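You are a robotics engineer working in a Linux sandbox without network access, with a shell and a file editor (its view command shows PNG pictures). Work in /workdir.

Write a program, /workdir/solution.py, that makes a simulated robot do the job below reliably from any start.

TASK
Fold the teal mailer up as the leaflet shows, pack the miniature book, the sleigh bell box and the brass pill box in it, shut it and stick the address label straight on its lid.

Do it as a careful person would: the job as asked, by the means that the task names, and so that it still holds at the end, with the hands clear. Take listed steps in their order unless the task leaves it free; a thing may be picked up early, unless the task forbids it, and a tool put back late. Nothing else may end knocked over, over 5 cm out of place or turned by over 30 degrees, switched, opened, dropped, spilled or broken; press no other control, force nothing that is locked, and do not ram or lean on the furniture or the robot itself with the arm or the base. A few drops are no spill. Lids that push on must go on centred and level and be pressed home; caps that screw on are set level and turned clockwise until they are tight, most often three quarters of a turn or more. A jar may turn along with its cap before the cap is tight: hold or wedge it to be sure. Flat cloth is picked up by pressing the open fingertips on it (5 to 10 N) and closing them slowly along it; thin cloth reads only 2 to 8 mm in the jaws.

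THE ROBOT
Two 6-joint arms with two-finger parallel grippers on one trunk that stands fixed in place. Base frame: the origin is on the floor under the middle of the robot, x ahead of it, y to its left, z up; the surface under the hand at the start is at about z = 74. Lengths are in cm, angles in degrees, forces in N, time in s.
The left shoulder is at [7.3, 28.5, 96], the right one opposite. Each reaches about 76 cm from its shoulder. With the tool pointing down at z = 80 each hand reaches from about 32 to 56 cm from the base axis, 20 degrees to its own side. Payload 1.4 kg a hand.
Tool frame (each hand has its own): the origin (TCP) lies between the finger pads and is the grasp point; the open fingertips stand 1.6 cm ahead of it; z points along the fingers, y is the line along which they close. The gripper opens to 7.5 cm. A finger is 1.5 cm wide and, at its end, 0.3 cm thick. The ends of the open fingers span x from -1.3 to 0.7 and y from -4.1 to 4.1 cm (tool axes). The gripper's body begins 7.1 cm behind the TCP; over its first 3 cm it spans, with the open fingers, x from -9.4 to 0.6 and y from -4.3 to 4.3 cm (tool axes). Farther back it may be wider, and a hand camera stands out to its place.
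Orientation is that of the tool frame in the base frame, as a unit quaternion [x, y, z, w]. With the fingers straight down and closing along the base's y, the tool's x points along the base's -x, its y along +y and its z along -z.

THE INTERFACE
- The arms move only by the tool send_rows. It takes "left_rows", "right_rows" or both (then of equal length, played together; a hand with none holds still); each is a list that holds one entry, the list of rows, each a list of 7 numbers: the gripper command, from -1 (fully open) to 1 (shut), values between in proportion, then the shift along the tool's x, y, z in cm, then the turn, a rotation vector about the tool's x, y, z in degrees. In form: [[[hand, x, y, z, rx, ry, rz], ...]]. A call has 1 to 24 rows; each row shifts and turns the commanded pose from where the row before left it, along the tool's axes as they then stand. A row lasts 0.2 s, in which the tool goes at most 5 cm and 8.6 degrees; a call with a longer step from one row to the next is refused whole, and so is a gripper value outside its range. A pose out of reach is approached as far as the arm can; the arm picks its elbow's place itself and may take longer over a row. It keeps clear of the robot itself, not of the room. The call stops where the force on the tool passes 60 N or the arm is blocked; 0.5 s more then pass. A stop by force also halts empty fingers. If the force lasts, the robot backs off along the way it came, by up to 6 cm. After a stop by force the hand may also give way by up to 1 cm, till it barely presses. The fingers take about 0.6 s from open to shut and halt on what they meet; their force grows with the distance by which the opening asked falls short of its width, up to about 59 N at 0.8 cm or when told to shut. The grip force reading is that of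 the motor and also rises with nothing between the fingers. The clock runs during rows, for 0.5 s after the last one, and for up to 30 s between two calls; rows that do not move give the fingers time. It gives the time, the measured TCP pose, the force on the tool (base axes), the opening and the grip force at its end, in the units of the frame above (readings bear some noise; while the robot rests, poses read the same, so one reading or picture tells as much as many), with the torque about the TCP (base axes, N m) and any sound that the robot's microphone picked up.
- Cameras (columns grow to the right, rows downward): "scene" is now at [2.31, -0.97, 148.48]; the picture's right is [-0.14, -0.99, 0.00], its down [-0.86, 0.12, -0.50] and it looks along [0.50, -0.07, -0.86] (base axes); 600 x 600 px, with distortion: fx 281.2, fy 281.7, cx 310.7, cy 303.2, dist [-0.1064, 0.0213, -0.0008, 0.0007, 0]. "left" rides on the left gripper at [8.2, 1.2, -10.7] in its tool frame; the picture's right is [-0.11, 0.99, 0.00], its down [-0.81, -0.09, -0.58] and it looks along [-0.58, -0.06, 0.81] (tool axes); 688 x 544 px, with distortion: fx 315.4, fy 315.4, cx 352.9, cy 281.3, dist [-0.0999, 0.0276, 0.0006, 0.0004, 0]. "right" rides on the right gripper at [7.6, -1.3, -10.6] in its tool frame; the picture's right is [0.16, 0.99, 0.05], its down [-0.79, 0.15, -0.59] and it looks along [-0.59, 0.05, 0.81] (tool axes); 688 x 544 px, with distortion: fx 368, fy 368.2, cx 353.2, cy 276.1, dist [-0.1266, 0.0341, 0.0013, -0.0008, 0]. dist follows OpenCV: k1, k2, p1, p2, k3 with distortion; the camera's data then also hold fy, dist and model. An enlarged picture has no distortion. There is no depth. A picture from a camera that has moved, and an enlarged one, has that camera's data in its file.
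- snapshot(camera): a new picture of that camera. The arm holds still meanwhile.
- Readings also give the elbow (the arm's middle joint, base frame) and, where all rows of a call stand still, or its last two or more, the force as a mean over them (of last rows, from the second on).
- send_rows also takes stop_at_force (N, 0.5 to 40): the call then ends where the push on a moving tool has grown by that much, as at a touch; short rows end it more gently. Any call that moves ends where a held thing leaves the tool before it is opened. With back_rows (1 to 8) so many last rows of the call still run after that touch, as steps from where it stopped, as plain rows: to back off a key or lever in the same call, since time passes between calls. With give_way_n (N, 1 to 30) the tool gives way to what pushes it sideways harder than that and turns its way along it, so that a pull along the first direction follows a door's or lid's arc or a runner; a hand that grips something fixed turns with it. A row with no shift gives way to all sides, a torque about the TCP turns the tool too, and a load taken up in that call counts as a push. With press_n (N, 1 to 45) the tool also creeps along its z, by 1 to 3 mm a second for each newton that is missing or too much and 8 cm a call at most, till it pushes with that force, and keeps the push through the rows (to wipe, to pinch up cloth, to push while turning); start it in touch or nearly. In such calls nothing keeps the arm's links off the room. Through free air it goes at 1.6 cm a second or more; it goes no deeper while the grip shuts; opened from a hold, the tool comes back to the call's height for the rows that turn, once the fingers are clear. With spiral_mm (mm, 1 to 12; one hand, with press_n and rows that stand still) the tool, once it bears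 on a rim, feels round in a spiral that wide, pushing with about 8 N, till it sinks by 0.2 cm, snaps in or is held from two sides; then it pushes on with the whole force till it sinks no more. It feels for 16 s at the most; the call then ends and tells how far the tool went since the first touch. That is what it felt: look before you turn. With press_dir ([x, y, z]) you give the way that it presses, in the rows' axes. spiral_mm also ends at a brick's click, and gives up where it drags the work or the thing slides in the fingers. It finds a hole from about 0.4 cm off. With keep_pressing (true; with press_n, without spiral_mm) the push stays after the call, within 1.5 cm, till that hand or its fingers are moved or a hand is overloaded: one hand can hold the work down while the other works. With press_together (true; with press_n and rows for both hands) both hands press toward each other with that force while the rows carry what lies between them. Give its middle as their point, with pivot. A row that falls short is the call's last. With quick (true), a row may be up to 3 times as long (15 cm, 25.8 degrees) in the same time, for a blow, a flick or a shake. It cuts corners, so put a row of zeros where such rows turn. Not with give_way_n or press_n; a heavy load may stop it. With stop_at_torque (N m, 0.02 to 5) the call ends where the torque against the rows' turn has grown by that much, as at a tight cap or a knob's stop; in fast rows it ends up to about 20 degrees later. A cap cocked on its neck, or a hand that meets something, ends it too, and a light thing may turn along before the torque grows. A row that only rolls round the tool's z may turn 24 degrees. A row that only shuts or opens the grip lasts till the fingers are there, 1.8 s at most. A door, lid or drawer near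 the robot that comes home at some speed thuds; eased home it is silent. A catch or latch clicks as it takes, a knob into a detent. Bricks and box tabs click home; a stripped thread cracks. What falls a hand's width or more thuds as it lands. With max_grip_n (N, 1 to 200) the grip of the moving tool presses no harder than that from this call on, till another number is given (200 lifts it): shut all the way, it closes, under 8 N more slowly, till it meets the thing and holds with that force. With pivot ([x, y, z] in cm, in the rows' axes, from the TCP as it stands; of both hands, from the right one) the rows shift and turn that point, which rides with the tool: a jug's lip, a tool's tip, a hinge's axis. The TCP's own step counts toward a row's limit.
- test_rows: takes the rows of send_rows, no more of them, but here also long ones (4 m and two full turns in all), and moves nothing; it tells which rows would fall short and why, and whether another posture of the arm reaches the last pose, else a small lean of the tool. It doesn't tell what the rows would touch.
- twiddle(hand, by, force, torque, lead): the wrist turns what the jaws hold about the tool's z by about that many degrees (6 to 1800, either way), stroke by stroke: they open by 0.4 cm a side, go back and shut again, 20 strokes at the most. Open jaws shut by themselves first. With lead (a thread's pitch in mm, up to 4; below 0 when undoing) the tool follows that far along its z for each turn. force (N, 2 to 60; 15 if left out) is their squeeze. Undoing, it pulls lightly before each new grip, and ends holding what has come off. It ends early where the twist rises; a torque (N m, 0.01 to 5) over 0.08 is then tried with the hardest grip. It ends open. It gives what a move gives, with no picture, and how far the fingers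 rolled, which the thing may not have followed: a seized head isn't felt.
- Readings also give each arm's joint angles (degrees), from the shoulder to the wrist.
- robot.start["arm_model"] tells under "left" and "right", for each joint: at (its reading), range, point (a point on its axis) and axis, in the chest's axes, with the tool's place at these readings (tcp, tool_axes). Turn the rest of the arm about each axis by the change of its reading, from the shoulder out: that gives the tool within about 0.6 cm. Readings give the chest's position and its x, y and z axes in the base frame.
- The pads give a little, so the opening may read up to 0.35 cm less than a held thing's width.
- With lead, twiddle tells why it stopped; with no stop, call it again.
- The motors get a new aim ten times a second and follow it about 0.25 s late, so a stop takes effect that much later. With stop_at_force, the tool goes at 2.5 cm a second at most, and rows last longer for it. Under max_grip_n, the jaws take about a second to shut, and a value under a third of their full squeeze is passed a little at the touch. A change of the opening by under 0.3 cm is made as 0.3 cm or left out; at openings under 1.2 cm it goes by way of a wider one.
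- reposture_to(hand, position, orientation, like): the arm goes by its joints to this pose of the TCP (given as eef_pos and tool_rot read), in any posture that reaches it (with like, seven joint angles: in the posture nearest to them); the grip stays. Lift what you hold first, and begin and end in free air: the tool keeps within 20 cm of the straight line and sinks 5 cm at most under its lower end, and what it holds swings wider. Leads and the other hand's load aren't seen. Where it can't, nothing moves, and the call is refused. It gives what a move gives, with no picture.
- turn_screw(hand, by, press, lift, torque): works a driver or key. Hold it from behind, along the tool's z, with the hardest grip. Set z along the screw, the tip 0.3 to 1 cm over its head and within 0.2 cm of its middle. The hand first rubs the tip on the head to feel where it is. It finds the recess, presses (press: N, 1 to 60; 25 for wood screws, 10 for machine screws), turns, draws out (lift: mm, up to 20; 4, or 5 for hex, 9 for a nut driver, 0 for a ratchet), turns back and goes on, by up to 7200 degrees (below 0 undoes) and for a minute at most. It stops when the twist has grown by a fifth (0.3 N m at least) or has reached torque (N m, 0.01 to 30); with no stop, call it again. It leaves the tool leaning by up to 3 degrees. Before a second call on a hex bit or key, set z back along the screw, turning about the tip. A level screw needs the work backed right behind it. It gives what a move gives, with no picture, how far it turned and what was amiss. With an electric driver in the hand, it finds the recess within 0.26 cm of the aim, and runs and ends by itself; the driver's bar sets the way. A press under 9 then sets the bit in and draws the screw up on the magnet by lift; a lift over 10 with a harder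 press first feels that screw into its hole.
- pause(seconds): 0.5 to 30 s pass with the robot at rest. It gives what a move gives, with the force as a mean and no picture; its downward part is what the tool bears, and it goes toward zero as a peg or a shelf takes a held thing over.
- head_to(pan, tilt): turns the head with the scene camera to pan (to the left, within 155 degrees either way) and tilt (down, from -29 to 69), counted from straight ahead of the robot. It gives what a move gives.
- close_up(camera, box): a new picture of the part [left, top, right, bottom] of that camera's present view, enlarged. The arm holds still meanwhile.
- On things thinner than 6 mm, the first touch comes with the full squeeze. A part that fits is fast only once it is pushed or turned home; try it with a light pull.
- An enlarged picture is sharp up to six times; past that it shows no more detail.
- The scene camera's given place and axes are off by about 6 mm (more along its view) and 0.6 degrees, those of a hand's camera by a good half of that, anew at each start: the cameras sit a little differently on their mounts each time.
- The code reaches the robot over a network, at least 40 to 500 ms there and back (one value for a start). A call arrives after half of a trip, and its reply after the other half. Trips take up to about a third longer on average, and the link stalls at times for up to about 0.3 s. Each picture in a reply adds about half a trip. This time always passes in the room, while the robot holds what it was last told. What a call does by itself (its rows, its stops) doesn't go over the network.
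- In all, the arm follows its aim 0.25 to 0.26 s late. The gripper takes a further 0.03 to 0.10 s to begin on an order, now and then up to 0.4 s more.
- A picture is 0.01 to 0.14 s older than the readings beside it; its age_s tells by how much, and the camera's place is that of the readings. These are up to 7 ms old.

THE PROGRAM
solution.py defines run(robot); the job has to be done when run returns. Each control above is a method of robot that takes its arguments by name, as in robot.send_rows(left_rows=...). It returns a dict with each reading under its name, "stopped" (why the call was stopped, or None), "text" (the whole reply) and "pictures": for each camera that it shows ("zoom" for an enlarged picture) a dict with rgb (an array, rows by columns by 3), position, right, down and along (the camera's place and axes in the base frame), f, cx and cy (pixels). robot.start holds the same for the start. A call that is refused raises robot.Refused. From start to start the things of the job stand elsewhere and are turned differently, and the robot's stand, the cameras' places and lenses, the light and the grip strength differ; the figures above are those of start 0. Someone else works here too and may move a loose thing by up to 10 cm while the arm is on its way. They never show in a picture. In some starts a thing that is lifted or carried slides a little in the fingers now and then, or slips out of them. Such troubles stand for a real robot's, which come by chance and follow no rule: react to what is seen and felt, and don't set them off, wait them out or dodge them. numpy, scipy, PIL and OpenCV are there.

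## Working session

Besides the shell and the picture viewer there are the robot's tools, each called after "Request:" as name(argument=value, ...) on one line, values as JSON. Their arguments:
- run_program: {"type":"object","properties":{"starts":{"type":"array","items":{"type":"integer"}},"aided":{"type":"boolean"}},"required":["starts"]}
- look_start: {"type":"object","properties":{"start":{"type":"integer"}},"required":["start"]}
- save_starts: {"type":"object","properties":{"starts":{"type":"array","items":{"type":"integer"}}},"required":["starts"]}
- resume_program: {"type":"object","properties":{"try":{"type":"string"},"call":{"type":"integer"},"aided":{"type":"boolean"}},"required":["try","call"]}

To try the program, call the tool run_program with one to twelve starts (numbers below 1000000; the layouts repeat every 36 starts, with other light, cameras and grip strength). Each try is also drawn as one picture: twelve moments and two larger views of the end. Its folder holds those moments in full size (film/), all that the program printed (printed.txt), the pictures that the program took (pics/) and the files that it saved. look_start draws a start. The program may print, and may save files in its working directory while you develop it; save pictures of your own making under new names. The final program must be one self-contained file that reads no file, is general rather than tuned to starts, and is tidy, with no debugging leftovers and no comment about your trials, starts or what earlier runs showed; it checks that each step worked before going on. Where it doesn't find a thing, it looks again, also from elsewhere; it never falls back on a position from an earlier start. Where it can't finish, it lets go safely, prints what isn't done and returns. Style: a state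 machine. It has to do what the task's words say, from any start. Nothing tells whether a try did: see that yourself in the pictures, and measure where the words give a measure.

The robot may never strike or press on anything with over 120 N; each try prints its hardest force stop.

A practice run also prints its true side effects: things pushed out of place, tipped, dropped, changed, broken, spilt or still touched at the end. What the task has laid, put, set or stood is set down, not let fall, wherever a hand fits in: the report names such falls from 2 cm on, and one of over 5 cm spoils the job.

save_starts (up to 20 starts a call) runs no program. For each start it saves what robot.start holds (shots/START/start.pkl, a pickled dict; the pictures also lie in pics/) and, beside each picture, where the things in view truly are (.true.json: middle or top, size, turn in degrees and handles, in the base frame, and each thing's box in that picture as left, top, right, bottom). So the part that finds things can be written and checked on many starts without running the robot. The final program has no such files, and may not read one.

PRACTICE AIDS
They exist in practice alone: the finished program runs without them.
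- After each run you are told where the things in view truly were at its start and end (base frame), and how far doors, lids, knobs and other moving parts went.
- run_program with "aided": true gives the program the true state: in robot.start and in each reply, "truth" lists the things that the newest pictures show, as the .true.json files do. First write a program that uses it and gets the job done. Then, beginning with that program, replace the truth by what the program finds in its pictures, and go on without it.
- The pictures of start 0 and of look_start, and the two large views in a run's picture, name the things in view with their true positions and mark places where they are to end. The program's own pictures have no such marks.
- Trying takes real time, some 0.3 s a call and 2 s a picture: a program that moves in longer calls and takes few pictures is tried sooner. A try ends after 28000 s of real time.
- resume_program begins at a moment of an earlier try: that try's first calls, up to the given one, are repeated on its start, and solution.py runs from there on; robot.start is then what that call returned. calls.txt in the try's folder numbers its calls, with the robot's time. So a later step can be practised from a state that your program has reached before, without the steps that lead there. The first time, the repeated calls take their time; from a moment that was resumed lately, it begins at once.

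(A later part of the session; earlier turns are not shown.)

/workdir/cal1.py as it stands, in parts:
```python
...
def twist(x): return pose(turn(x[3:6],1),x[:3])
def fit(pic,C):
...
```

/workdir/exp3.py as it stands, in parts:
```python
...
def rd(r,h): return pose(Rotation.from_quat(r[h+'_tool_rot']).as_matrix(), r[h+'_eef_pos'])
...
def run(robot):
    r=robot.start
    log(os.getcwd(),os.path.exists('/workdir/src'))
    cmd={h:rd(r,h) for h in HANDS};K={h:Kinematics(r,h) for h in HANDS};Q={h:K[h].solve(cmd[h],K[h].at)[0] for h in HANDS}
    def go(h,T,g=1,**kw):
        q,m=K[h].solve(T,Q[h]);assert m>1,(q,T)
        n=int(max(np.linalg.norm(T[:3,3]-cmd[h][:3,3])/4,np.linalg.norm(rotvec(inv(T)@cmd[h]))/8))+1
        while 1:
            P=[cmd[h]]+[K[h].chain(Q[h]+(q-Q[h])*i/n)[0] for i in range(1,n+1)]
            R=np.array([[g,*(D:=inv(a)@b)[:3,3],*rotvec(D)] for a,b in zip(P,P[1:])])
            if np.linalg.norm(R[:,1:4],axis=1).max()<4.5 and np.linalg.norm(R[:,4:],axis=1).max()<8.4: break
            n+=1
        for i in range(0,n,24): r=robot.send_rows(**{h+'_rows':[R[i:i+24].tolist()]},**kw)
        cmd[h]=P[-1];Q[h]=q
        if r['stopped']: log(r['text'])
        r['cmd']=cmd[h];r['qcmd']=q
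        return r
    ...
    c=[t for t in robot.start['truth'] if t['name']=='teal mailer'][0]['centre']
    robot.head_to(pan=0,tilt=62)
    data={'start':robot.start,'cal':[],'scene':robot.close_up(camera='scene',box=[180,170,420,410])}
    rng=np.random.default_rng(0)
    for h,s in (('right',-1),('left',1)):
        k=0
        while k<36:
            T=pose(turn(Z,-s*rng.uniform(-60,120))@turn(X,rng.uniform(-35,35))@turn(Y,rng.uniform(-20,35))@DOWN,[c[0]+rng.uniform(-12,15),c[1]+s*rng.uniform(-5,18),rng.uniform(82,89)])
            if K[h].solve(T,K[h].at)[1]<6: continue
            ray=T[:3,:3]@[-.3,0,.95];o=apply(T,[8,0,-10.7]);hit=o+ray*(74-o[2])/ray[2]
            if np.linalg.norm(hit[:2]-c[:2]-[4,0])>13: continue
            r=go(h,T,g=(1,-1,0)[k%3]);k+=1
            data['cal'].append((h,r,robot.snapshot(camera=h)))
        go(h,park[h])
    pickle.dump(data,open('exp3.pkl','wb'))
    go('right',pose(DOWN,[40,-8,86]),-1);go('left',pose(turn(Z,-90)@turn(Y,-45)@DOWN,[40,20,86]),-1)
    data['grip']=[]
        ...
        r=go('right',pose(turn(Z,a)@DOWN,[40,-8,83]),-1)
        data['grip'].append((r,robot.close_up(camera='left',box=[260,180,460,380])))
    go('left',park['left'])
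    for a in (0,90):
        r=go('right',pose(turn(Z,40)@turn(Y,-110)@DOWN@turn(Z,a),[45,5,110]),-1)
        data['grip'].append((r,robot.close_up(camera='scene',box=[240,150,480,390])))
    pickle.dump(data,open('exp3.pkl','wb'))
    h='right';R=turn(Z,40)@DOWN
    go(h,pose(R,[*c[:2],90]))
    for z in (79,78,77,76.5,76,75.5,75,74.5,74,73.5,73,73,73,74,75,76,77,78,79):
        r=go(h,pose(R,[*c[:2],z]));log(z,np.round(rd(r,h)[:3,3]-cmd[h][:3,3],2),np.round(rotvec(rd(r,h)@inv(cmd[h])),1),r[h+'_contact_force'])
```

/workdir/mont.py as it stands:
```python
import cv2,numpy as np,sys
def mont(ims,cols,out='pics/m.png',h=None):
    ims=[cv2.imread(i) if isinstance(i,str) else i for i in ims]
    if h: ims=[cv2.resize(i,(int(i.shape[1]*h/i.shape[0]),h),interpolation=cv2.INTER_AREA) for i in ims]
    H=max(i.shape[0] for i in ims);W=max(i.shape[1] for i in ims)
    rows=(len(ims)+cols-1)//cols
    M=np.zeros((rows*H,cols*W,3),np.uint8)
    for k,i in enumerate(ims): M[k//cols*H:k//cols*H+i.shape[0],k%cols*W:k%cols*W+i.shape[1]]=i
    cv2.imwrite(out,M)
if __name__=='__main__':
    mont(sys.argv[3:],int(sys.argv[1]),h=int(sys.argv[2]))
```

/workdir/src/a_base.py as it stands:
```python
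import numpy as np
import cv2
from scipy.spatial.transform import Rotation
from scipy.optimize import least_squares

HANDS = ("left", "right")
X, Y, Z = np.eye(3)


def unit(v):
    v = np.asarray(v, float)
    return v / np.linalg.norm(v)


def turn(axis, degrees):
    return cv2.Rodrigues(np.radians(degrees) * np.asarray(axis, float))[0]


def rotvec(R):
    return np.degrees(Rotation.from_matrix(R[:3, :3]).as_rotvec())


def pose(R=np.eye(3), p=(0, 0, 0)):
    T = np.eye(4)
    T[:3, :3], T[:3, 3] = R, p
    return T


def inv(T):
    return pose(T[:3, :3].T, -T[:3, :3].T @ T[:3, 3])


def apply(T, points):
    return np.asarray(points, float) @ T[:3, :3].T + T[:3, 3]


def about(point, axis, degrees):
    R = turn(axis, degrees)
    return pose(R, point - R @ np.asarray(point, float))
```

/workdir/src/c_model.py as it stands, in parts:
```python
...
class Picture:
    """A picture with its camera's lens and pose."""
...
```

```bash
cd /workdir; cat > src/b_arm.py <<'E'


DOWN = np.diag([-1.0, 1.0, -1.0])


class Kinematics:
    """One arm's chain (a swivel, three pitch joints, a side tilt, a roll), sized from the robot's model."""

    def __init__(self, start, hand):
        model = start["arm_model"][hand]
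        used = [i for i, (low, high) in enumerate(model["range"]) if high > low]
        points = np.array(model["point"])[used] + start["chest position"]
        at, tilt_axis = np.array(model["at"])[used], unit(model["axis"][used[4]])
        self.range = np.array(model["range"])[used]
        self.range[4] -= self.range[4].mean()
        self.base = np.r_[points[0, :2], points[1, 2]]
        wrist = points[4] + tilt_axis * ((points[3] - points[4]) @ tilt_axis)
        self.lengths = np.linalg.norm(np.diff([self.base, *points[1:4], wrist], axis=0), axis=1)
        self.crook = np.degrees(np.arccos(unit(points[3] - points[2])[2])) - at[1] - at[2]
        self.wrist = np.array(model["tool_axes"]) @ (wrist - model["tcp"] - start["chest position"])

    def chain(self, q):
        """The tool's pose, and a point and the direction of each joint's axis."""
        swivel = turn(Z, q[0])
        pitches = np.radians([90, q[1], q[1] + q[2] + self.crook, q[1] + q[2] + q[3]])
        links = self.lengths[:, None] * (np.outer(np.sin(pitches), swivel[:, 0]) + np.outer(np.cos(pitches), Z))
        joints = self.base + np.cumsum(links, axis=0)
        R = swivel @ turn(Y, q[1] + q[2] + q[3]) @ turn(X, q[4])
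        axes = np.array([Z, swivel[:, 1], swivel[:, 1], swivel[:, 1], R[:, 0], R[:, 2]])
        R = R @ turn(Z, q[5])
        return pose(R, joints[3] - R @ self.wrist), np.array([self.base, *joints, joints[3]]), axes

    def solve(self, T):
        """Joint angles for a pose, and their least distance from a joint's end (negative out of reach)."""
        wrist = apply(T, self.wrist) - self.base
        swivel = math.degrees(math.atan2(wrist[1], wrist[0]))
        R = turn(Z, -swivel) @ T[:3, :3]
        pitch = math.pi - math.atan2(R[0, 2], -R[2, 2])
        tilt = -math.asin(max(-1.0, min(1.0, R[1, 2])))
        roll = math.atan2(R[1, 0], R[1, 1])
        offset, upper, fore, neck = self.lengths
        out = math.hypot(wrist[0], wrist[1]) - offset - neck * math.sin(pitch)
        up = wrist[2] - neck * math.cos(pitch)
        stretch = (out * out + up * up - upper * upper - fore * fore) / (2 * upper * fore)
        elbow = math.acos(max(-1.0, min(1.0, stretch)))
        shoulder = math.atan2(out, up) - math.atan2(fore * math.sin(elbow), upper + fore * math.cos(elbow))
        elbow -= math.radians(self.crook)
        q = np.r_[swivel, np.degrees([shoulder, elbow, pitch - shoulder - elbow, tilt, roll])]
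        spare = min((q - self.range[:, 0]).min(), (self.range[:, 1] - q).min(), 200 * (1 - abs(stretch)))
        return q, spare
E
sed -i '1i import math\n' src/a_base.py
sed -i 's/solve(cmd\[h\],K\[h\].at)/solve(cmd[h])/; s/solve(T,Q\[h\])/solve(T)/; s/solve(T,K\[h\].at)/solve(T)/' exp3.py
cat src/a_base.py src/b_arm.py exp3.py > solution.py
cat > /tmp/t.py <<'E'
exec(open('/workdir/solution.py').read())
for s in (0,1,2):
  st=pickle.load(open(f'/workdir/shots/{s}/start.pkl','rb'))
  for h in HANDS:
    K=Kinematics(st,h);q=K.solve(rd(st,h))[0];print(q.round(1),st[h+'_joint angles'],K.lengths.round(2),K.wrist.round(2),K.base,abs(K.chain(q)[0]-rd(st,h)).max())
class R:
    start=dict(st,truth=[{'name':'teal mailer','centre':[42.3,.6,74]}])
    def __getattr__(s,n): return lambda **k: dict(st,pictures={})
run(R())
E
cd /tmp; python3 t.py
```

```text
[-49.2  27.   76.3  76.2  -0.2 -49. ] [49.2, 27.1, 0.0, 76.2, 76.4, 90.2, 49.0] [ 2.   26.4  25.23  7.39] [ -4.4   -0.   -16.64] [ 6.01 30.01 96.  ] 2.3314683517128287e-15
[ 9.3  4.3 94.2 81.6 -0.4  9.3] [9.3, 4.3, 0.0, 94.2, 81.6, 89.7, 9.3] [ 2.   26.41 25.22  7.4 ] [-4.400e+00 -1.000e-02 -1.663e+01] [  6.01 -29.99  96.  ] 3.3306690738754696e-16
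[14.4 27.4 79.  73.5 -0.6 14.3] [-14.4, 27.4, 0.0, 79.1, 73.5, 90.6, -14.3] [ 2.   26.4  25.22  7.41] [-4.400e+00 -1.000e-02 -1.662e+01] [ 5.99 30.   96.  ] 1.4210854715202004e-14
[-0.3 11.1 99.8 69.2 -0.3 -0.7] [-0.2, 11.0, 0.0, 99.8, 69.1, 89.7, -0.6] [ 2.   26.4  25.22  7.4 ] [ -4.4   -0.   -16.63] [  5.99 -30.    96.  ] 3.3306690738754696e-16
[15.3 27.2 78.9 73.5 -0.8 15. ] [-15.3, 27.2, 0.0, 78.8, 73.6, 90.8, -15.1] [ 2.   26.4  25.23  7.4 ] [-4.400e+00 -1.000e-02 -1.663e+01] [ 6.   30.01 96.  ] 1.4210854715202004e-14
[ -9.    8.9 102.5  68.5  -0.2  -9.4] [-9.0, 9.0, 0.0, 102.4, 68.6, 89.8, -9.3] [ 2.   26.4  25.22  7.39] [ -4.4    0.   -16.63] [  6.   -29.99  96.  ] 2.220446049250313e-16Traceback (most recent call last):
  File "/tmp/t.py", line 9, in <module>
    run(R())
    ~~~^^^^^
  File "<string>", line 141, in run
  File "<string>", line 101, in go
AssertionError: (array([40.11137073, 70.12703589, 13.75367183, 96.11929227, -0.        ,
        0.11137073]), array([[-0.76604444, -0.64278761,  0.        , 42.3       ],
       [-0.64278761,  0.76604444,  0.        ,  0.6       ],
       [ 0.        ,  0.        , -1.        , 90.        ],
       [ 0.        ,  0.        ,  0.        ,  1.        ]]))
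```

```bash
cd /workdir; sed -i 's/\[\*c\[:2\],90\]/[*c[:2],83]/' exp3.py; cat src/a_base.py src/b_arm.py exp3.py > solution.py; cd /tmp; python3 t.py | tail -1
```

```text
[ -9.    8.9 102.5  68.5  -0.2  -9.4] [-9.0, 9.0, 0.0, 102.4, 68.6, 89.8, -9.3] [ 2.   26.4  25.22  7.39] [ -4.4    0.   -16.63] [  6.   -29.99  96.  ] 2.220446049250313e-16
```

Request:
run_program(starts=[15,29], aided=true)

```text
start 15: the program ran to its end; ended at 305 s after 181 calls; force stops 0; side effects: none; picture: runs/007_start15/film.png
truly, at the start (base frame, cm): teal mailer middle [42.3, 0.6, 74.4], turned -102.0 degrees; miniature book middle [30.2, -32.8, 75.7], turned 15.0 degrees; teal mailer inside top [42.7, 0.6, 74.5], turned -102.0 degrees; sleigh bell box middle [31.5, -45.4, 75.8], turned -6.0 degrees; brass pill box middle [34.5, -39.5, 75.7], turned -63.0 degrees; address label middle [44.6, 35.9, 81.7], turned -89.0 degrees; order tray middle [32.0, -39.6, 74.9], turned -169.0 degrees; teal mailer right inner wall middle [38.1, -18.8, 74.4], turned to 0.0 degrees (shut 90.0, open 0.0); label feeder middle [48.3, 35.9, 78.0], turned -89.0 degrees; teal mailer right wall top middle [38.8, -15.5, 74.4], turned to 0.0 degrees (shut 90.0, open 0.0); teal mailer right front ear middle [31.0, -9.3, 74.4], turned to -0.0 degrees (shut 90.0, open 0.0); teal mailer right outer wall middle [39.6, -12.1, 74.4], turned to -0.0 degrees (shut 90.0, open 0.0); teal mailer left inner wall middle [46.5, 20.1, 74.4], turned to 0.0 degrees (shut 90.0, open 0.0); teal mailer right back ear middle [48.5, -13.1, 74.4], turned to 0.0 degrees (shut 90.0, open 0.0); teal mailer left front ear middle [36.2, 14.4, 74.4], turned to -0.0 degrees (shut 90.0, open 0.0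); mailing carton left flap middle [62.1, 33.3, 83.6], turned to 7.0 degrees (shut -90.0, open 60.0)
truly, at the end (base frame, cm): teal mailer middle [42.3, 0.6, 74.4], turned -102.0 degrees; miniature book middle [30.2, -32.8, 75.7], turned 15.0 degrees; teal mailer inside top [42.7, 0.6, 74.6], turned -102.0 degrees; sleigh bell box middle [31.5, -45.4, 75.8], turned -6.0 degrees; brass pill box middle [34.5, -39.5, 75.7], turned -63.0 degrees; address label middle [44.6, 35.9, 81.7], turned -89.0 degrees; teal mailer front wall middle [33.5, 2.6, 74.4], turned to 0.0 degrees (shut 90.0, open 0.0); teal mailer back wall middle [51.2, -1.3, 74.4], turned to -0.0 degrees (shut 90.0, open 0.0); teal mailer right outer wall middle [39.6, -12.1, 74.4], turned to 0.0 degrees (shut 90.0, open 0.0); teal mailer left outer wall middle [45.1, 13.3, 74.4], turned to -0.0 degrees (shut 90.0, open 0.0); teal mailer right front ear middle [31.0, -9.3, 74.4], turned to 0.0 degrees (shut 90.0, open 0.0); teal mailer left front ear middle [36.2, 14.4, 74.4], turned to 0.0 degrees (shut 90.0, open 0.0); teal mailer right back ear middle [48.5, -13.1, 74.4], turned to 0.0 degrees (shut 90.0, open 0.0); teal mailer left back ear middle [53.6, 10.6, 74.4], turned to 0.0 degrees (shut 90.0, open 0.0); teal mailer right wall top middle [38.8, -15.5, 74.4], turned to -0.0 degrees (shut 90.0, open 0.0); teal mailer left wall top middle [45.8, 16.8, 74.4], turned to -0.0 degrees (shut 90.0, open 0.0)
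truly, parts that move: teal mailer right inner wall turns from 90 (shut) to 0 (open) degrees: 0 at the start, 0 to 0 on the way, 0 at the end; teal mailer right wall top turns from 90 (shut) to 0 (open) degrees: 0 at the start, 0 to 0 on the way, -0 at the end; teal mailer right front ear turns from 90 (shut) to 0 (open) degrees: -0 at the start, -0 to -0 on the way, 0 at the end; teal mailer right outer wall turns from 90 (shut) to 0 (open) degrees: -0 at the start, -0 to -0 on the way, 0 at the end; teal mailer left inner wall turns from 90 (shut) to 0 (open) degrees: 0 at the start, 0 to 0 on the way, 0 at the end; teal mailer right back ear turns from 90 (shut) to 0 (open) degrees: 0 at the start, 0 to 0 on the way, 0 at the end; teal mailer left front ear turns from 90 (shut) to 0 (open) degrees: -0 at the start, -0 to -0 on the way, 0 at the end; mailing carton left flap turns from -90 (shut) to 60 (open) degrees: 7 at the start, 7 to 7 on the way, 7 at the end

start 29: the program ran to its end; ended at 267 s after 181 calls; force stops 0; side effects: none; picture: runs/007_start29/film.png
truly, at the start (base frame, cm): teal mailer middle [38.4, -2.0, 74.1], turned -72.0 degrees; miniature book middle [54.2, -46.3, 75.4], turned 114.0 degrees; teal mailer inside top [38.8, -1.8, 74.2], turned -72.0 degrees; sleigh bell box middle [51.2, -33.0, 75.5], turned 13.0 degrees; brass pill box middle [51.8, -40.6, 75.4], turned 155.0 degrees; address label middle [38.7, 34.6, 81.4], turned -67.0 degrees; label feeder middle [42.2, 36.0, 77.7], turned -67.0 degrees; teal mailer left inner wall middle [32.2, 17.0, 74.1], turned to 0.0 degrees (shut 90.0, open 0.0); mailing carton back flap middle [59.8, 34.7, 83.7], turned to 4.0 degrees (shut -90.0, open 60.0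); teal mailer left wall top middle [33.3, 13.7, 74.1], turned to 0.0 degrees (shut 90.0, open 0.0); mailing carton right flap middle [62.5, 45.0, 83.3], turned to 5.0 degrees (shut -90.0, open 60.0); teal mailer left outer wall middle [34.4, 10.4, 74.1], turned to -0.0 degrees (shut 90.0, open 0.0); teal mailer left back ear middle [43.1, 12.3, 74.1], turned to 0.0 degrees (shut 90.0, open 0.0); order tray middle [52.9, -39.4, 74.6], turned 27.0 degrees; teal mailer left front ear middle [26.2, 6.8, 74.1], turned to -0.0 degrees (shut 90.0, open 0.0); teal mailer left lid wing middle [52.1, 14.2, 74.1], turned to 0.0 degrees (shut 90.0, open 0.0)
truly, at the end (base frame, cm): teal mailer middle [38.4, -2.0, 74.1], turned -72.0 degrees; miniature book middle [54.2, -46.3, 75.4], turned 114.0 degrees; teal mailer inside top [38.8, -1.9, 74.2], turned -72.0 degrees; brass pill box middle [51.8, -40.6, 75.4], turned 155.0 degrees; address label middle [38.7, 34.6, 81.4], turned -67.0 degrees; teal mailer front wall middle [29.8, -4.8, 74.1], turned to 0.0 degrees (shut 90.0, open 0.0); teal mailer back wall middle [47.0, 0.8, 74.1], turned to -0.0 degrees (shut 90.0, open 0.0); teal mailer right outer wall middle [42.5, -14.3, 74.1], turned to 0.0 degrees (shut 90.0, open 0.0); teal mailer right front ear middle [33.7, -16.3, 74.1], turned to 0.0 degrees (shut 90.0, open 0.0); teal mailer right back ear middle [50.7, -10.7, 74.1], turned to 0.0 degrees (shut 90.0, open 0.0); teal mailer left outer wall middle [34.3, 10.4, 74.1], turned to 0.0 degrees (shut 90.0, open 0.0); teal mailer right wall top middle [43.6, -17.6, 74.1], turned to -0.0 degrees (shut 90.0, open 0.0); teal mailer left front ear middle [26.1, 6.7, 74.1], turned to 0.0 degrees (shut 90.0, open 0.0);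 teal mailer left back ear middle [43.1, 12.3, 74.1], turned to 0.0 degrees (shut 90.0, open 0.0); teal mailer left wall top middle [33.2, 13.7, 74.1], turned to -0.0 degrees (shut 90.0, open 0.0); teal mailer right inner wall middle [44.6, -20.9, 74.1], turned to -0.0 degrees (shut 90.0, open 0.0)
truly, parts that move: teal mailer left inner wall turns from 90 (shut) to 0 (open) degrees: 0 at the start, 0 to 0 on the way, 0 at the end; mailing carton back flap turns from -90 (shut) to 60 (open) degrees: 4 at the start, 4 to 4 on the way, 4 at the end; teal mailer left wall top turns from 90 (shut) to 0 (open) degrees: 0 at the start, 0 to 0 on the way, -0 at the end; mailing carton right flap turns from -90 (shut) to 60 (open) degrees: 5 at the start, 5 to 5 on the way, 5 at the end; teal mailer left outer wall turns from 90 (shut) to 0 (open) degrees: -0 at the start, -0 to -0 on the way, 0 at the end; teal mailer left back ear turns from 90 (shut) to 0 (open) degrees: 0 at the start, 0 to 0 on the way, 0 at the end; teal mailer left front ear turns from 90 (shut) to 0 (open) degrees: -0 at the start, -0 to -0 on the way, 0 at the end; teal mailer left lid wing turns from 90 (shut) to 0 (open) degrees: 0 at the start, 0 to 0 on the way, 0 at the end
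```

```bash
cd /workdir; cat runs/007_start15/log.txt; cat > cal3.py <<'E'
from cal1 import *
for run in ('007_start15','007_start29'):
    d=pickle.load(open(f'runs/{run}/exp3.pkl','rb'));out=[];prev={}
    t=[t for t in d['start']['truth'] if t['name']=='teal mailer'][0];M=pose(turn(Z,t['yaw']),np.array(t['centre'])-[0,0,.15])
    for h,r,s in d['cal']:
        pic=Picture(s['pictures'][h]);K=Kinematics(d['start'],h);mount=inv(rd(d['start'],h))@Picture(d['start']['pictures'][h]).T
        T=pic.T@inv(mount);q=K.solve(T)[0];dq=q-prev.get(h,q);prev[h]=q
        o=fit(pic,inv(pic.T)@M)
        if o is None or o[1]<100 or o[3][:3].max()>.06 or not dq.any(): continue
        out.append(dict(h=h,q=q,dq=dq,lag=r['qcmd']-q,T=T,true=M@inv(o[0])@inv(mount),mount=mount,M=M,creep=T[:3,3]-rd(r,h)[:3,3],err=T[:3,3]-r['cmd'][:3,3]))
    pickle.dump((d['start'],out),open(f'runs/{run}/cal.pkl','wb'))
    for h in HANDS:
        o=[x for x in out if x['h']==h];L=np.array([x['lag'] for x in o]);S=np.sign([x['dq'] for x in o])
        print(h,len(o),'lag mean',L.mean(0),'dir',(L*S).mean(0),'sd',L.std(0),'creep',np.std([x['creep'] for x in o],0),'err',np.mean([x['err'] for x in o],0),np.std([x['err'] for x in o],0))
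mont([x[1]['pictures']['zoom']['rgb'][...,::-1] for x in d['grip']],2)
im=cv2.imread('pics/m.png');cv2.imwrite('pics/m.png',(255*(im/255)**.55).astype('u1'))
E
python3 cal3.py
cat > cal2.py <<'E'
from cal1 import *
for run in ('007_start15','007_start29'):
  st,D0=pickle.load(open(f'runs/{run}/cal.pkl','rb'))
  for h in HANDS:
    D=[d for d in D0 if d['h']==h];K=Kinematics(st,h);mount=D[0]['mount'];c=D[0]['M'][:3,3]
    def grav(q):
        T,p,a=K.chain(q);tau=np.zeros(6)
        for m,c,last in ((1.4,(p[1]+p[2])/2,1),(1.,(p[2]+p[3])/2,2),(.45,p[4],3),(.4,p[5],4),(.6,apply(T,[-4,0,-9]),5)):
            for j in range(last+1): tau[j]+=np.cross(c-p[j],[0,0,-.098*m])@a[j]
        return tau
    G=[grav(d['q']) for d in D];o=[1e-3]*6;b=[3]*6+[.4]*6+[.1,.1,.1,.01,.01,.5]
    for name,pr in (('joints',b+o+o+o),('+lash',b+o+[.5]*6+o),('+grav',b+[.5]*6+[.5]*6+o),('+gain',b+[.5]*6+[.5]*6+[1]*6),('+base',b[:12]+[.5]*6+[.5]*6+[.5]*6+o)):
        def err(x):
            return np.array([np.r_[(E:=pose(p=c)@twist(x[12:18])@pose(p=-c)@K.chain(d['q']+x[:6]+x[18:24]*g+x[24:30]*np.clip(d['dq'],-1,1)+x[30:]*(d['q']-D[0]['q'])/50)[0]@mount@twist(x[6:12])@inv(mount))[:3,3]-d['true'][:3,3],rotvec(E@inv(d['true']))] for d,g in zip(D,G)])
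        R=least_squares(lambda x:np.r_[(err(x)/[.05,.05,.05,.15,.15,.15]).ravel(),x/pr],np.zeros(36),max_nfev=5)
        print(h,name,'rms',err(R.x).std(0),{'joints':R.x[:6],'+lash':R.x[24:30],'+grav':R.x[18:24],'+gain':R.x[30:],'+base':R.x[12:18]}[name])
E
python3 cal2.py
```

```text
/workdir/runs/007_start15 True
79 [0.22 0.06 0.33] [ 0.6 -0.3 -0.4] [-0.6, -0.1, 1.8]
78 [0.12 0.04 0.45] [ 0.6 -0.3 -0.4] [0.6, 0.2, 1.0]
77 [0.1  0.15 0.36] [ 0.6 -0.3 -0.4] [1.8, 0.9, 0.4]
76.5 [0.22 0.05 0.37] [ 0.6 -0.3 -0.4] [2.9, 4.0, 2.5]
76 [0.12 0.08 0.46] [ 0.5 -0.2 -0.3] [-5.7, -5.4, 1.6]
75.5 [0.14 0.05 0.95] [ 0.5 -0.2 -0.3] [0.3, -0.4, 1.8]
75 [0.14 0.03 1.42] [ 0.6 -0.3 -0.4] [0.8, 0.6, 5.5]
74.5 [0.11 0.06 1.92] [ 0.6 -0.3 -0.3] [2.4, 2.4, 5.3]
74 [0.03 0.16 2.38] [ 0.6 -0.3 -0.3] [-5.6, -4.9, 7.1]
73.5 [0.06 0.11 2.86] [ 0.6 -0.3 -0.3] [0.4, -0.6, 9.1]
73 [0.09 0.11 3.39] [ 0.6 -0.3 -0.3] [-0.9, -1.0, 9.6]
73 [0.11 0.09 3.39] [ 0.6 -0.3 -0.4] [-2.4, -2.0, 11.1]
73 [0.11 0.09 3.39] [ 0.6 -0.3 -0.4] [-2.6, -1.5, 10.2]
74 [0.05 0.13 2.4 ] [ 0.6 -0.3 -0.3] [-4.4, -3.5, 8.9]
75 [0.17 0.08 1.46] [ 0.7 -0.3 -0.3] [5.4, 4.5, 2.6]
76 [0.19 0.05 0.51] [ 0.6 -0.4 -0.4] [5.5, 5.4, -0.2]
77 [-0.11 -0.25 -0.42] [ 0.1  0.4 -0.4] [-6.1, -4.8, 0.1]
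78 [-0.06 -0.09 -0.34] [ 0.1  0.3 -0.2] [10.6, 9.1, -2.4]
79 [-0.15 -0.2  -0.69] [-0.1  0.7 -0.2] [-0.3, -1.5, -0.9]
left 32 lag mean [-0.05 -0.12  0.15 -0.06  0.02 -0.05] dir [0.17 0.33 0.11 0.19 0.24 0.29] sd [0.21 0.46 0.49 0.33 0.29 0.33] creep [0.04 0.06 0.03] err [ 0.06  0.01 -0.03] [0.14 0.13 0.22]
right 31 lag mean [-0.06 -0.08  0.04 -0.05 -0.01 -0.05] dir [0.13 0.34 0.24 0.15 0.4  0.28] sd [0.24 0.46 0.59 0.38 0.44 0.34] creep [0.06 0.06 0.04] err [-0.05  0.02 -0.07] [0.12 0.14 0.23]
left 25 lag mean [-0.04  0.18 -0.21 -0.06  0.02  0.02] dir [0.09 0.3  0.34 0.32 0.3  0.28] sd [0.19 0.45 0.59 0.47 0.34 0.35] creep [0.07 0.07 0.04] err [-0.06  0.08  0.02] [0.12 0.14 0.17]
right 29 lag mean [-0.08 -0.   -0.22  0.03 -0.08 -0.16] dir [0.15 0.38 0.26 0.19 0.33 0.29] sd [0.25 0.48 0.54 0.39 0.36 0.34] creep [0.06 0.08 0.05] err [-0.12 -0.02 -0.11] [0.15 0.12 0.21]
left joints rms [0.15 0.12 0.09 0.13 0.18 0.17] [ 0.12  0.11  0.25  2.17 -1.93  0.38]
left +lash rms [0.11 0.09 0.09 0.14 0.14 0.11] [-0.17 -0.09 -0.16 -0.25  0.01  0.01]
left +grav rms [0.1  0.07 0.08 0.13 0.09 0.12] [-0.    0.02  0.18  0.56 -0.17 -0.01]
left +gain rms [0.08 0.06 0.08 0.14 0.09 0.16] [-0.43  0.06 -0.06  0.37 -0.06  0.  ]
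left +base rms [0.09 0.05 0.05 0.1  0.09 0.06] [ 1.07 -0.47 -0.03 -0.01 -0.99 -0.26]
right joints rms [0.1  0.11 0.17 0.16 0.16 0.19] [ 0.3  -0.08  1.24 -3.58 -0.15  1.45]
right +lash rms [0.09 0.07 0.15 0.19 0.18 0.17] [-0.11  0.06 -0.12 -0.05  0.03 -0.02]
right +grav rms [0.07 0.07 0.15 0.18 0.16 0.17] [ 0.    0.05  0.12  0.24 -0.86 -0.07]
right +gain rms [0.08 0.06 0.14 0.16 0.14 0.16] [ 0.16  0.61 -0.86 -0.88  0.44 -0.02]
right +base rms [0.06 0.06 0.09 0.08 0.12 0.1 ] [-0.45 -0.46  0.78 -0.28 -1.27  0.07]
left joints rms [0.1  0.11 0.1  0.14 0.17 0.15] [ 0.68  0.03  0.5   0.27  0.41 -2.52]
left +lash rms [0.08 0.07 0.1  0.14 0.13 0.14] [-0.12  0.02 -0.04 -0.14 -0.01 -0.01]
left +grav rms [0.06 0.07 0.1  0.12 0.12 0.14] [ 0.   -0.02  0.34  0.22 -0.27  0.05]
left +gain rms [0.06 0.06 0.09 0.12 0.13 0.14] [-0.11 -0.34 -0.39 -0.19  0.1  -0.05]
left +base rms [0.04 0.04 0.02 0.07 0.08 0.08] [ 0.56  0.1   0.16  0.22 -0.99 -0.36]
right joints rms [0.22 0.15 0.11 0.14 0.24 0.19] [-2.41  0.17 -0.37  4.27 -2.16  1.03]
right +lash rms [0.19 0.15 0.11 0.15 0.23 0.13] [-0.18  0.02  0.05 -0.02 -0.02 -0.04]
right +grav rms [0.18 0.14 0.11 0.15 0.19 0.13] [-0.    0.02  0.1   0.79  0.45  0.  ]
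right +gain rms [0.17 0.13 0.11 0.16 0.19 0.18] [-0.35  0.57 -0.12  0.47 -0.24  0.01]
right +base rms [0.19 0.13 0.06 0.11 0.18 0.13] [ 1.24 -0.16 -0.19 -0.04 -0.76  0.66]
```

View /workdir/pics/m.png

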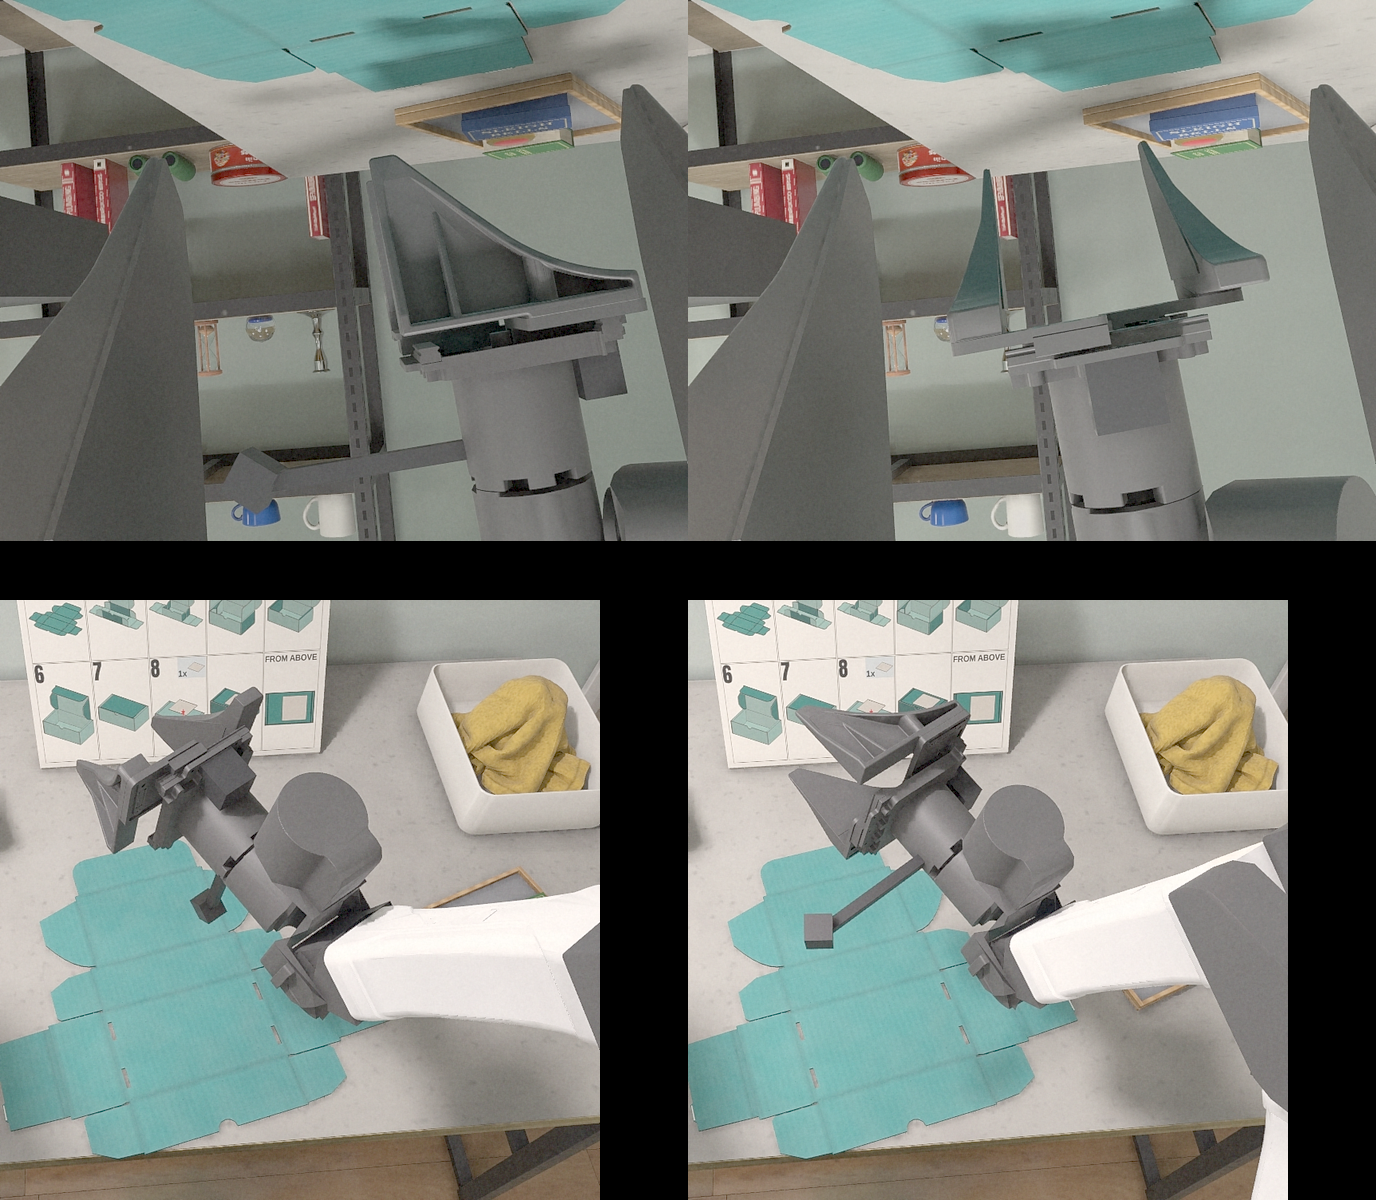

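```bash
cd /workdir; cat > cal4.py <<'E'
from cal1 import *
from scipy.optimize import minimize
sets=[]
for run in ('007_start15','007_start29'):
  st,D0=pickle.load(open(f'runs/{run}/cal.pkl','rb'))
  for h in HANDS:
    D=[d for d in D0 if d['h']==h];K=Kinematics(st,h);mount=D[0]['mount'];c=D[0]['M'][:3,3];q0=np.mean([d['q'] for d in D],0)
    F={};y=[]
    for d in D:
        q=d['q'];T,p,a=K.chain(q);t=T[:3,3];tau=np.zeros((6,3))
        for m,cc,last in ((1.4,(p[1]+p[2])/2,1),(1.,(p[2]+p[3])/2,2),(.45,p[4],3),(.4,p[5],4),(.6,apply(T,[-4,0,-9]),5)):
            for j in range(last+1): tau[j]+=np.cross(cc-p[j],[0,0,-.098*m])
        rot=lambda pt,ax:np.r_[np.radians(np.cross(ax,t-pt)),ax];tr=lambda ax:np.r_[ax,0,0,0]
        J=np.array([rot(p[j],a[j]) for j in range(6)]);C=T@mount;g=(tau*a).sum(1)
        f=dict(off=J,camp=[tr(x) for x in C[:3,:3].T],camr=[rot(C[:3,3],x) for x in C[:3,:3].T],yaw=[rot(c,Z)],basep=[tr(x) for x in np.eye(3)],baser=[rot(p[0],x) for x in (X,Y)],
          grav=J*g[:,None],gain=J*((q-q0)/50)[:,None],quad=J*((q-q0)/50)[:,None]**2,cub=J*((q-q0)/50)[:,None]**3,
          length=[tr(unit(p[j+1]-p[j])) for j in range(4)],tilt=[rot(p[j],unit(p[j+1]-p[j])) for j in range(4)]+[rot(p[j],np.cross(a[1],unit(p[j+1]-p[j]))) for j in range(1,4)],
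          gsign=J*np.tanh(g/.05)[:,None],lag=J*d['lag'][:,None],flex=[rot(p[j],tau[j]) for j in range(6)],scale=[tr((C[:3,3]-c)@Z*C[:3,2]/-C[2,2]/100)])
        for j in range(6): f[f'lash{j}']=[J[j]*np.clip(d['dq'][j],-1,1)]
        for k,v in f.items(): F.setdefault(k,[]).append(np.array(v).T)
        y.append(np.r_[d['true'][:3,3]-t,rotvec(d['true']@inv(T))])
    sets.append(({k:np.vstack(v) for k,v in F.items()},np.ravel(y)))
names=list(F);KK=[[F[k]@F[k].T for k in names] for F,y in sets]
def cov(i,x): return sum(np.exp(2*s)*k for s,k in zip(x,KK[i]))+np.diag(np.tile(np.exp(2*np.repeat(x[-2:],3)),len(sets[i][1])//6))
def nll(x):
    v=0
    for i,(F,y) in enumerate(sets):
        C=cov(i,x);v+=y@np.linalg.solve(C,y)+np.linalg.slogdet(C)[1]
    return v
R=minimize(nll,np.r_[np.full(len(names),-1.),-3,-2.5],method='L-BFGS-B',bounds=[(-6,2)]*(len(names)+2),options=dict(maxiter=40))
print({k:round(float(np.exp(s)),3) for k,s in zip(names+['np','nr'],R.x)})
for i,(F,y) in enumerate(sets):
    al=np.linalg.solve(cov(i,R.x),y);res=(al*np.tile(np.exp(2*np.repeat(R.x[-2:],3)),len(y)//6)).reshape(-1,6);print('rms',res.std(0),abs(res).max(0))
    print('  ',*[f'{k} {np.exp(2*s)*F[k].T@al}' for k,s in zip(names,R.x) if k in('grav','gain','quad','basep','baser','length','lag','scale')])
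E
OMP_NUM_THREADS=1 python3 cal4.py
```

```text
{'off': 1.626, 'camp': 0.317, 'camr': 0.219, 'yaw': 0.08, 'basep': 0.713, 'baser': 0.677, 'grav': 0.078, 'gain': 0.114, 'quad': 0.188, 'cub': 0.153, 'length': 0.231, 'tilt': 0.175, 'gsign': 0.121, 'lag': 0.003, 'flex': 0.004, 'scale': 0.02, 'lash0': 0.117, 'lash1': 0.038, 'lash2': 0.014, 'lash3': 0.019, 'lash4': 0.027, 'lash5': 0.029, 'np': 0.067, 'nr': 0.062}
rms [0.07 0.03 0.03 0.04 0.04 0.04] [0.3  0.08 0.11 0.11 0.1  0.07]
   basep [ 1.21 -0.53 -0.61] baser [ 0.18 -0.81] grav [0.   0.05 0.03 0.07 0.02 0.  ] gain [ 0.02 -0.02  0.09 -0.12 -0.09 -0.03] quad [ 0.17  0.02  0.19 -0.26 -0.06  0.01] length [-0.24 -0.23 -0.19 -0.17] lag [-0.  0. -0. -0. -0. -0.] scale [-0.]
rms [0.07 0.05 0.05 0.05 0.05 0.07] [0.26 0.09 0.14 0.11 0.08 0.21]
   basep [-0.75 -0.3   0.19] baser [-0.2  -1.38] grav [ 0.    0.03  0.02  0.02 -0.01  0.  ] gain [ 0.05  0.05 -0.09 -0.14  0.05  0.09] quad [-0.14  0.16  0.24 -0.17  0.02 -0.  ] length [ 0.09 -0.11 -0.19  0.  ] lag [-0. -0.  0. -0. -0. -0.] scale [0.]
rms [0.02 0.04 0.02 0.05 0.05 0.04] [0.05 0.1  0.05 0.1  0.11 0.07]
   basep [ 0.56  0.09 -0.35] baser [ 0.26 -0.86] grav [0.   0.05 0.04 0.06 0.01 0.  ] gain [ 0.01  0.01 -0.01 -0.13 -0.02 -0.06] quad [ 0.09 -0.05  0.03 -0.   -0.02  0.03] length [-0.1  -0.14 -0.09 -0.03] lag [-0. -0.  0. -0. -0.  0.] scale [-0.]
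rms [0.12 0.08 0.06 0.05 0.07 0.06] [0.44 0.23 0.12 0.12 0.16 0.17]
   basep [ 1.66  0.03 -0.14] baser [-0.16 -0.39] grav [ 0.    0.1   0.08  0.07  0.01 -0.  ] gain [ 0.14 -0.04  0.17 -0.08 -0.07 -0.09] quad [-0.03 -0.29  0.48 -0.22 -0.02 -0.01] length [-0.24 -0.5  -0.02 -0.25] lag [ 0. -0.  0. -0. -0. -0.] scale [-0.]
```

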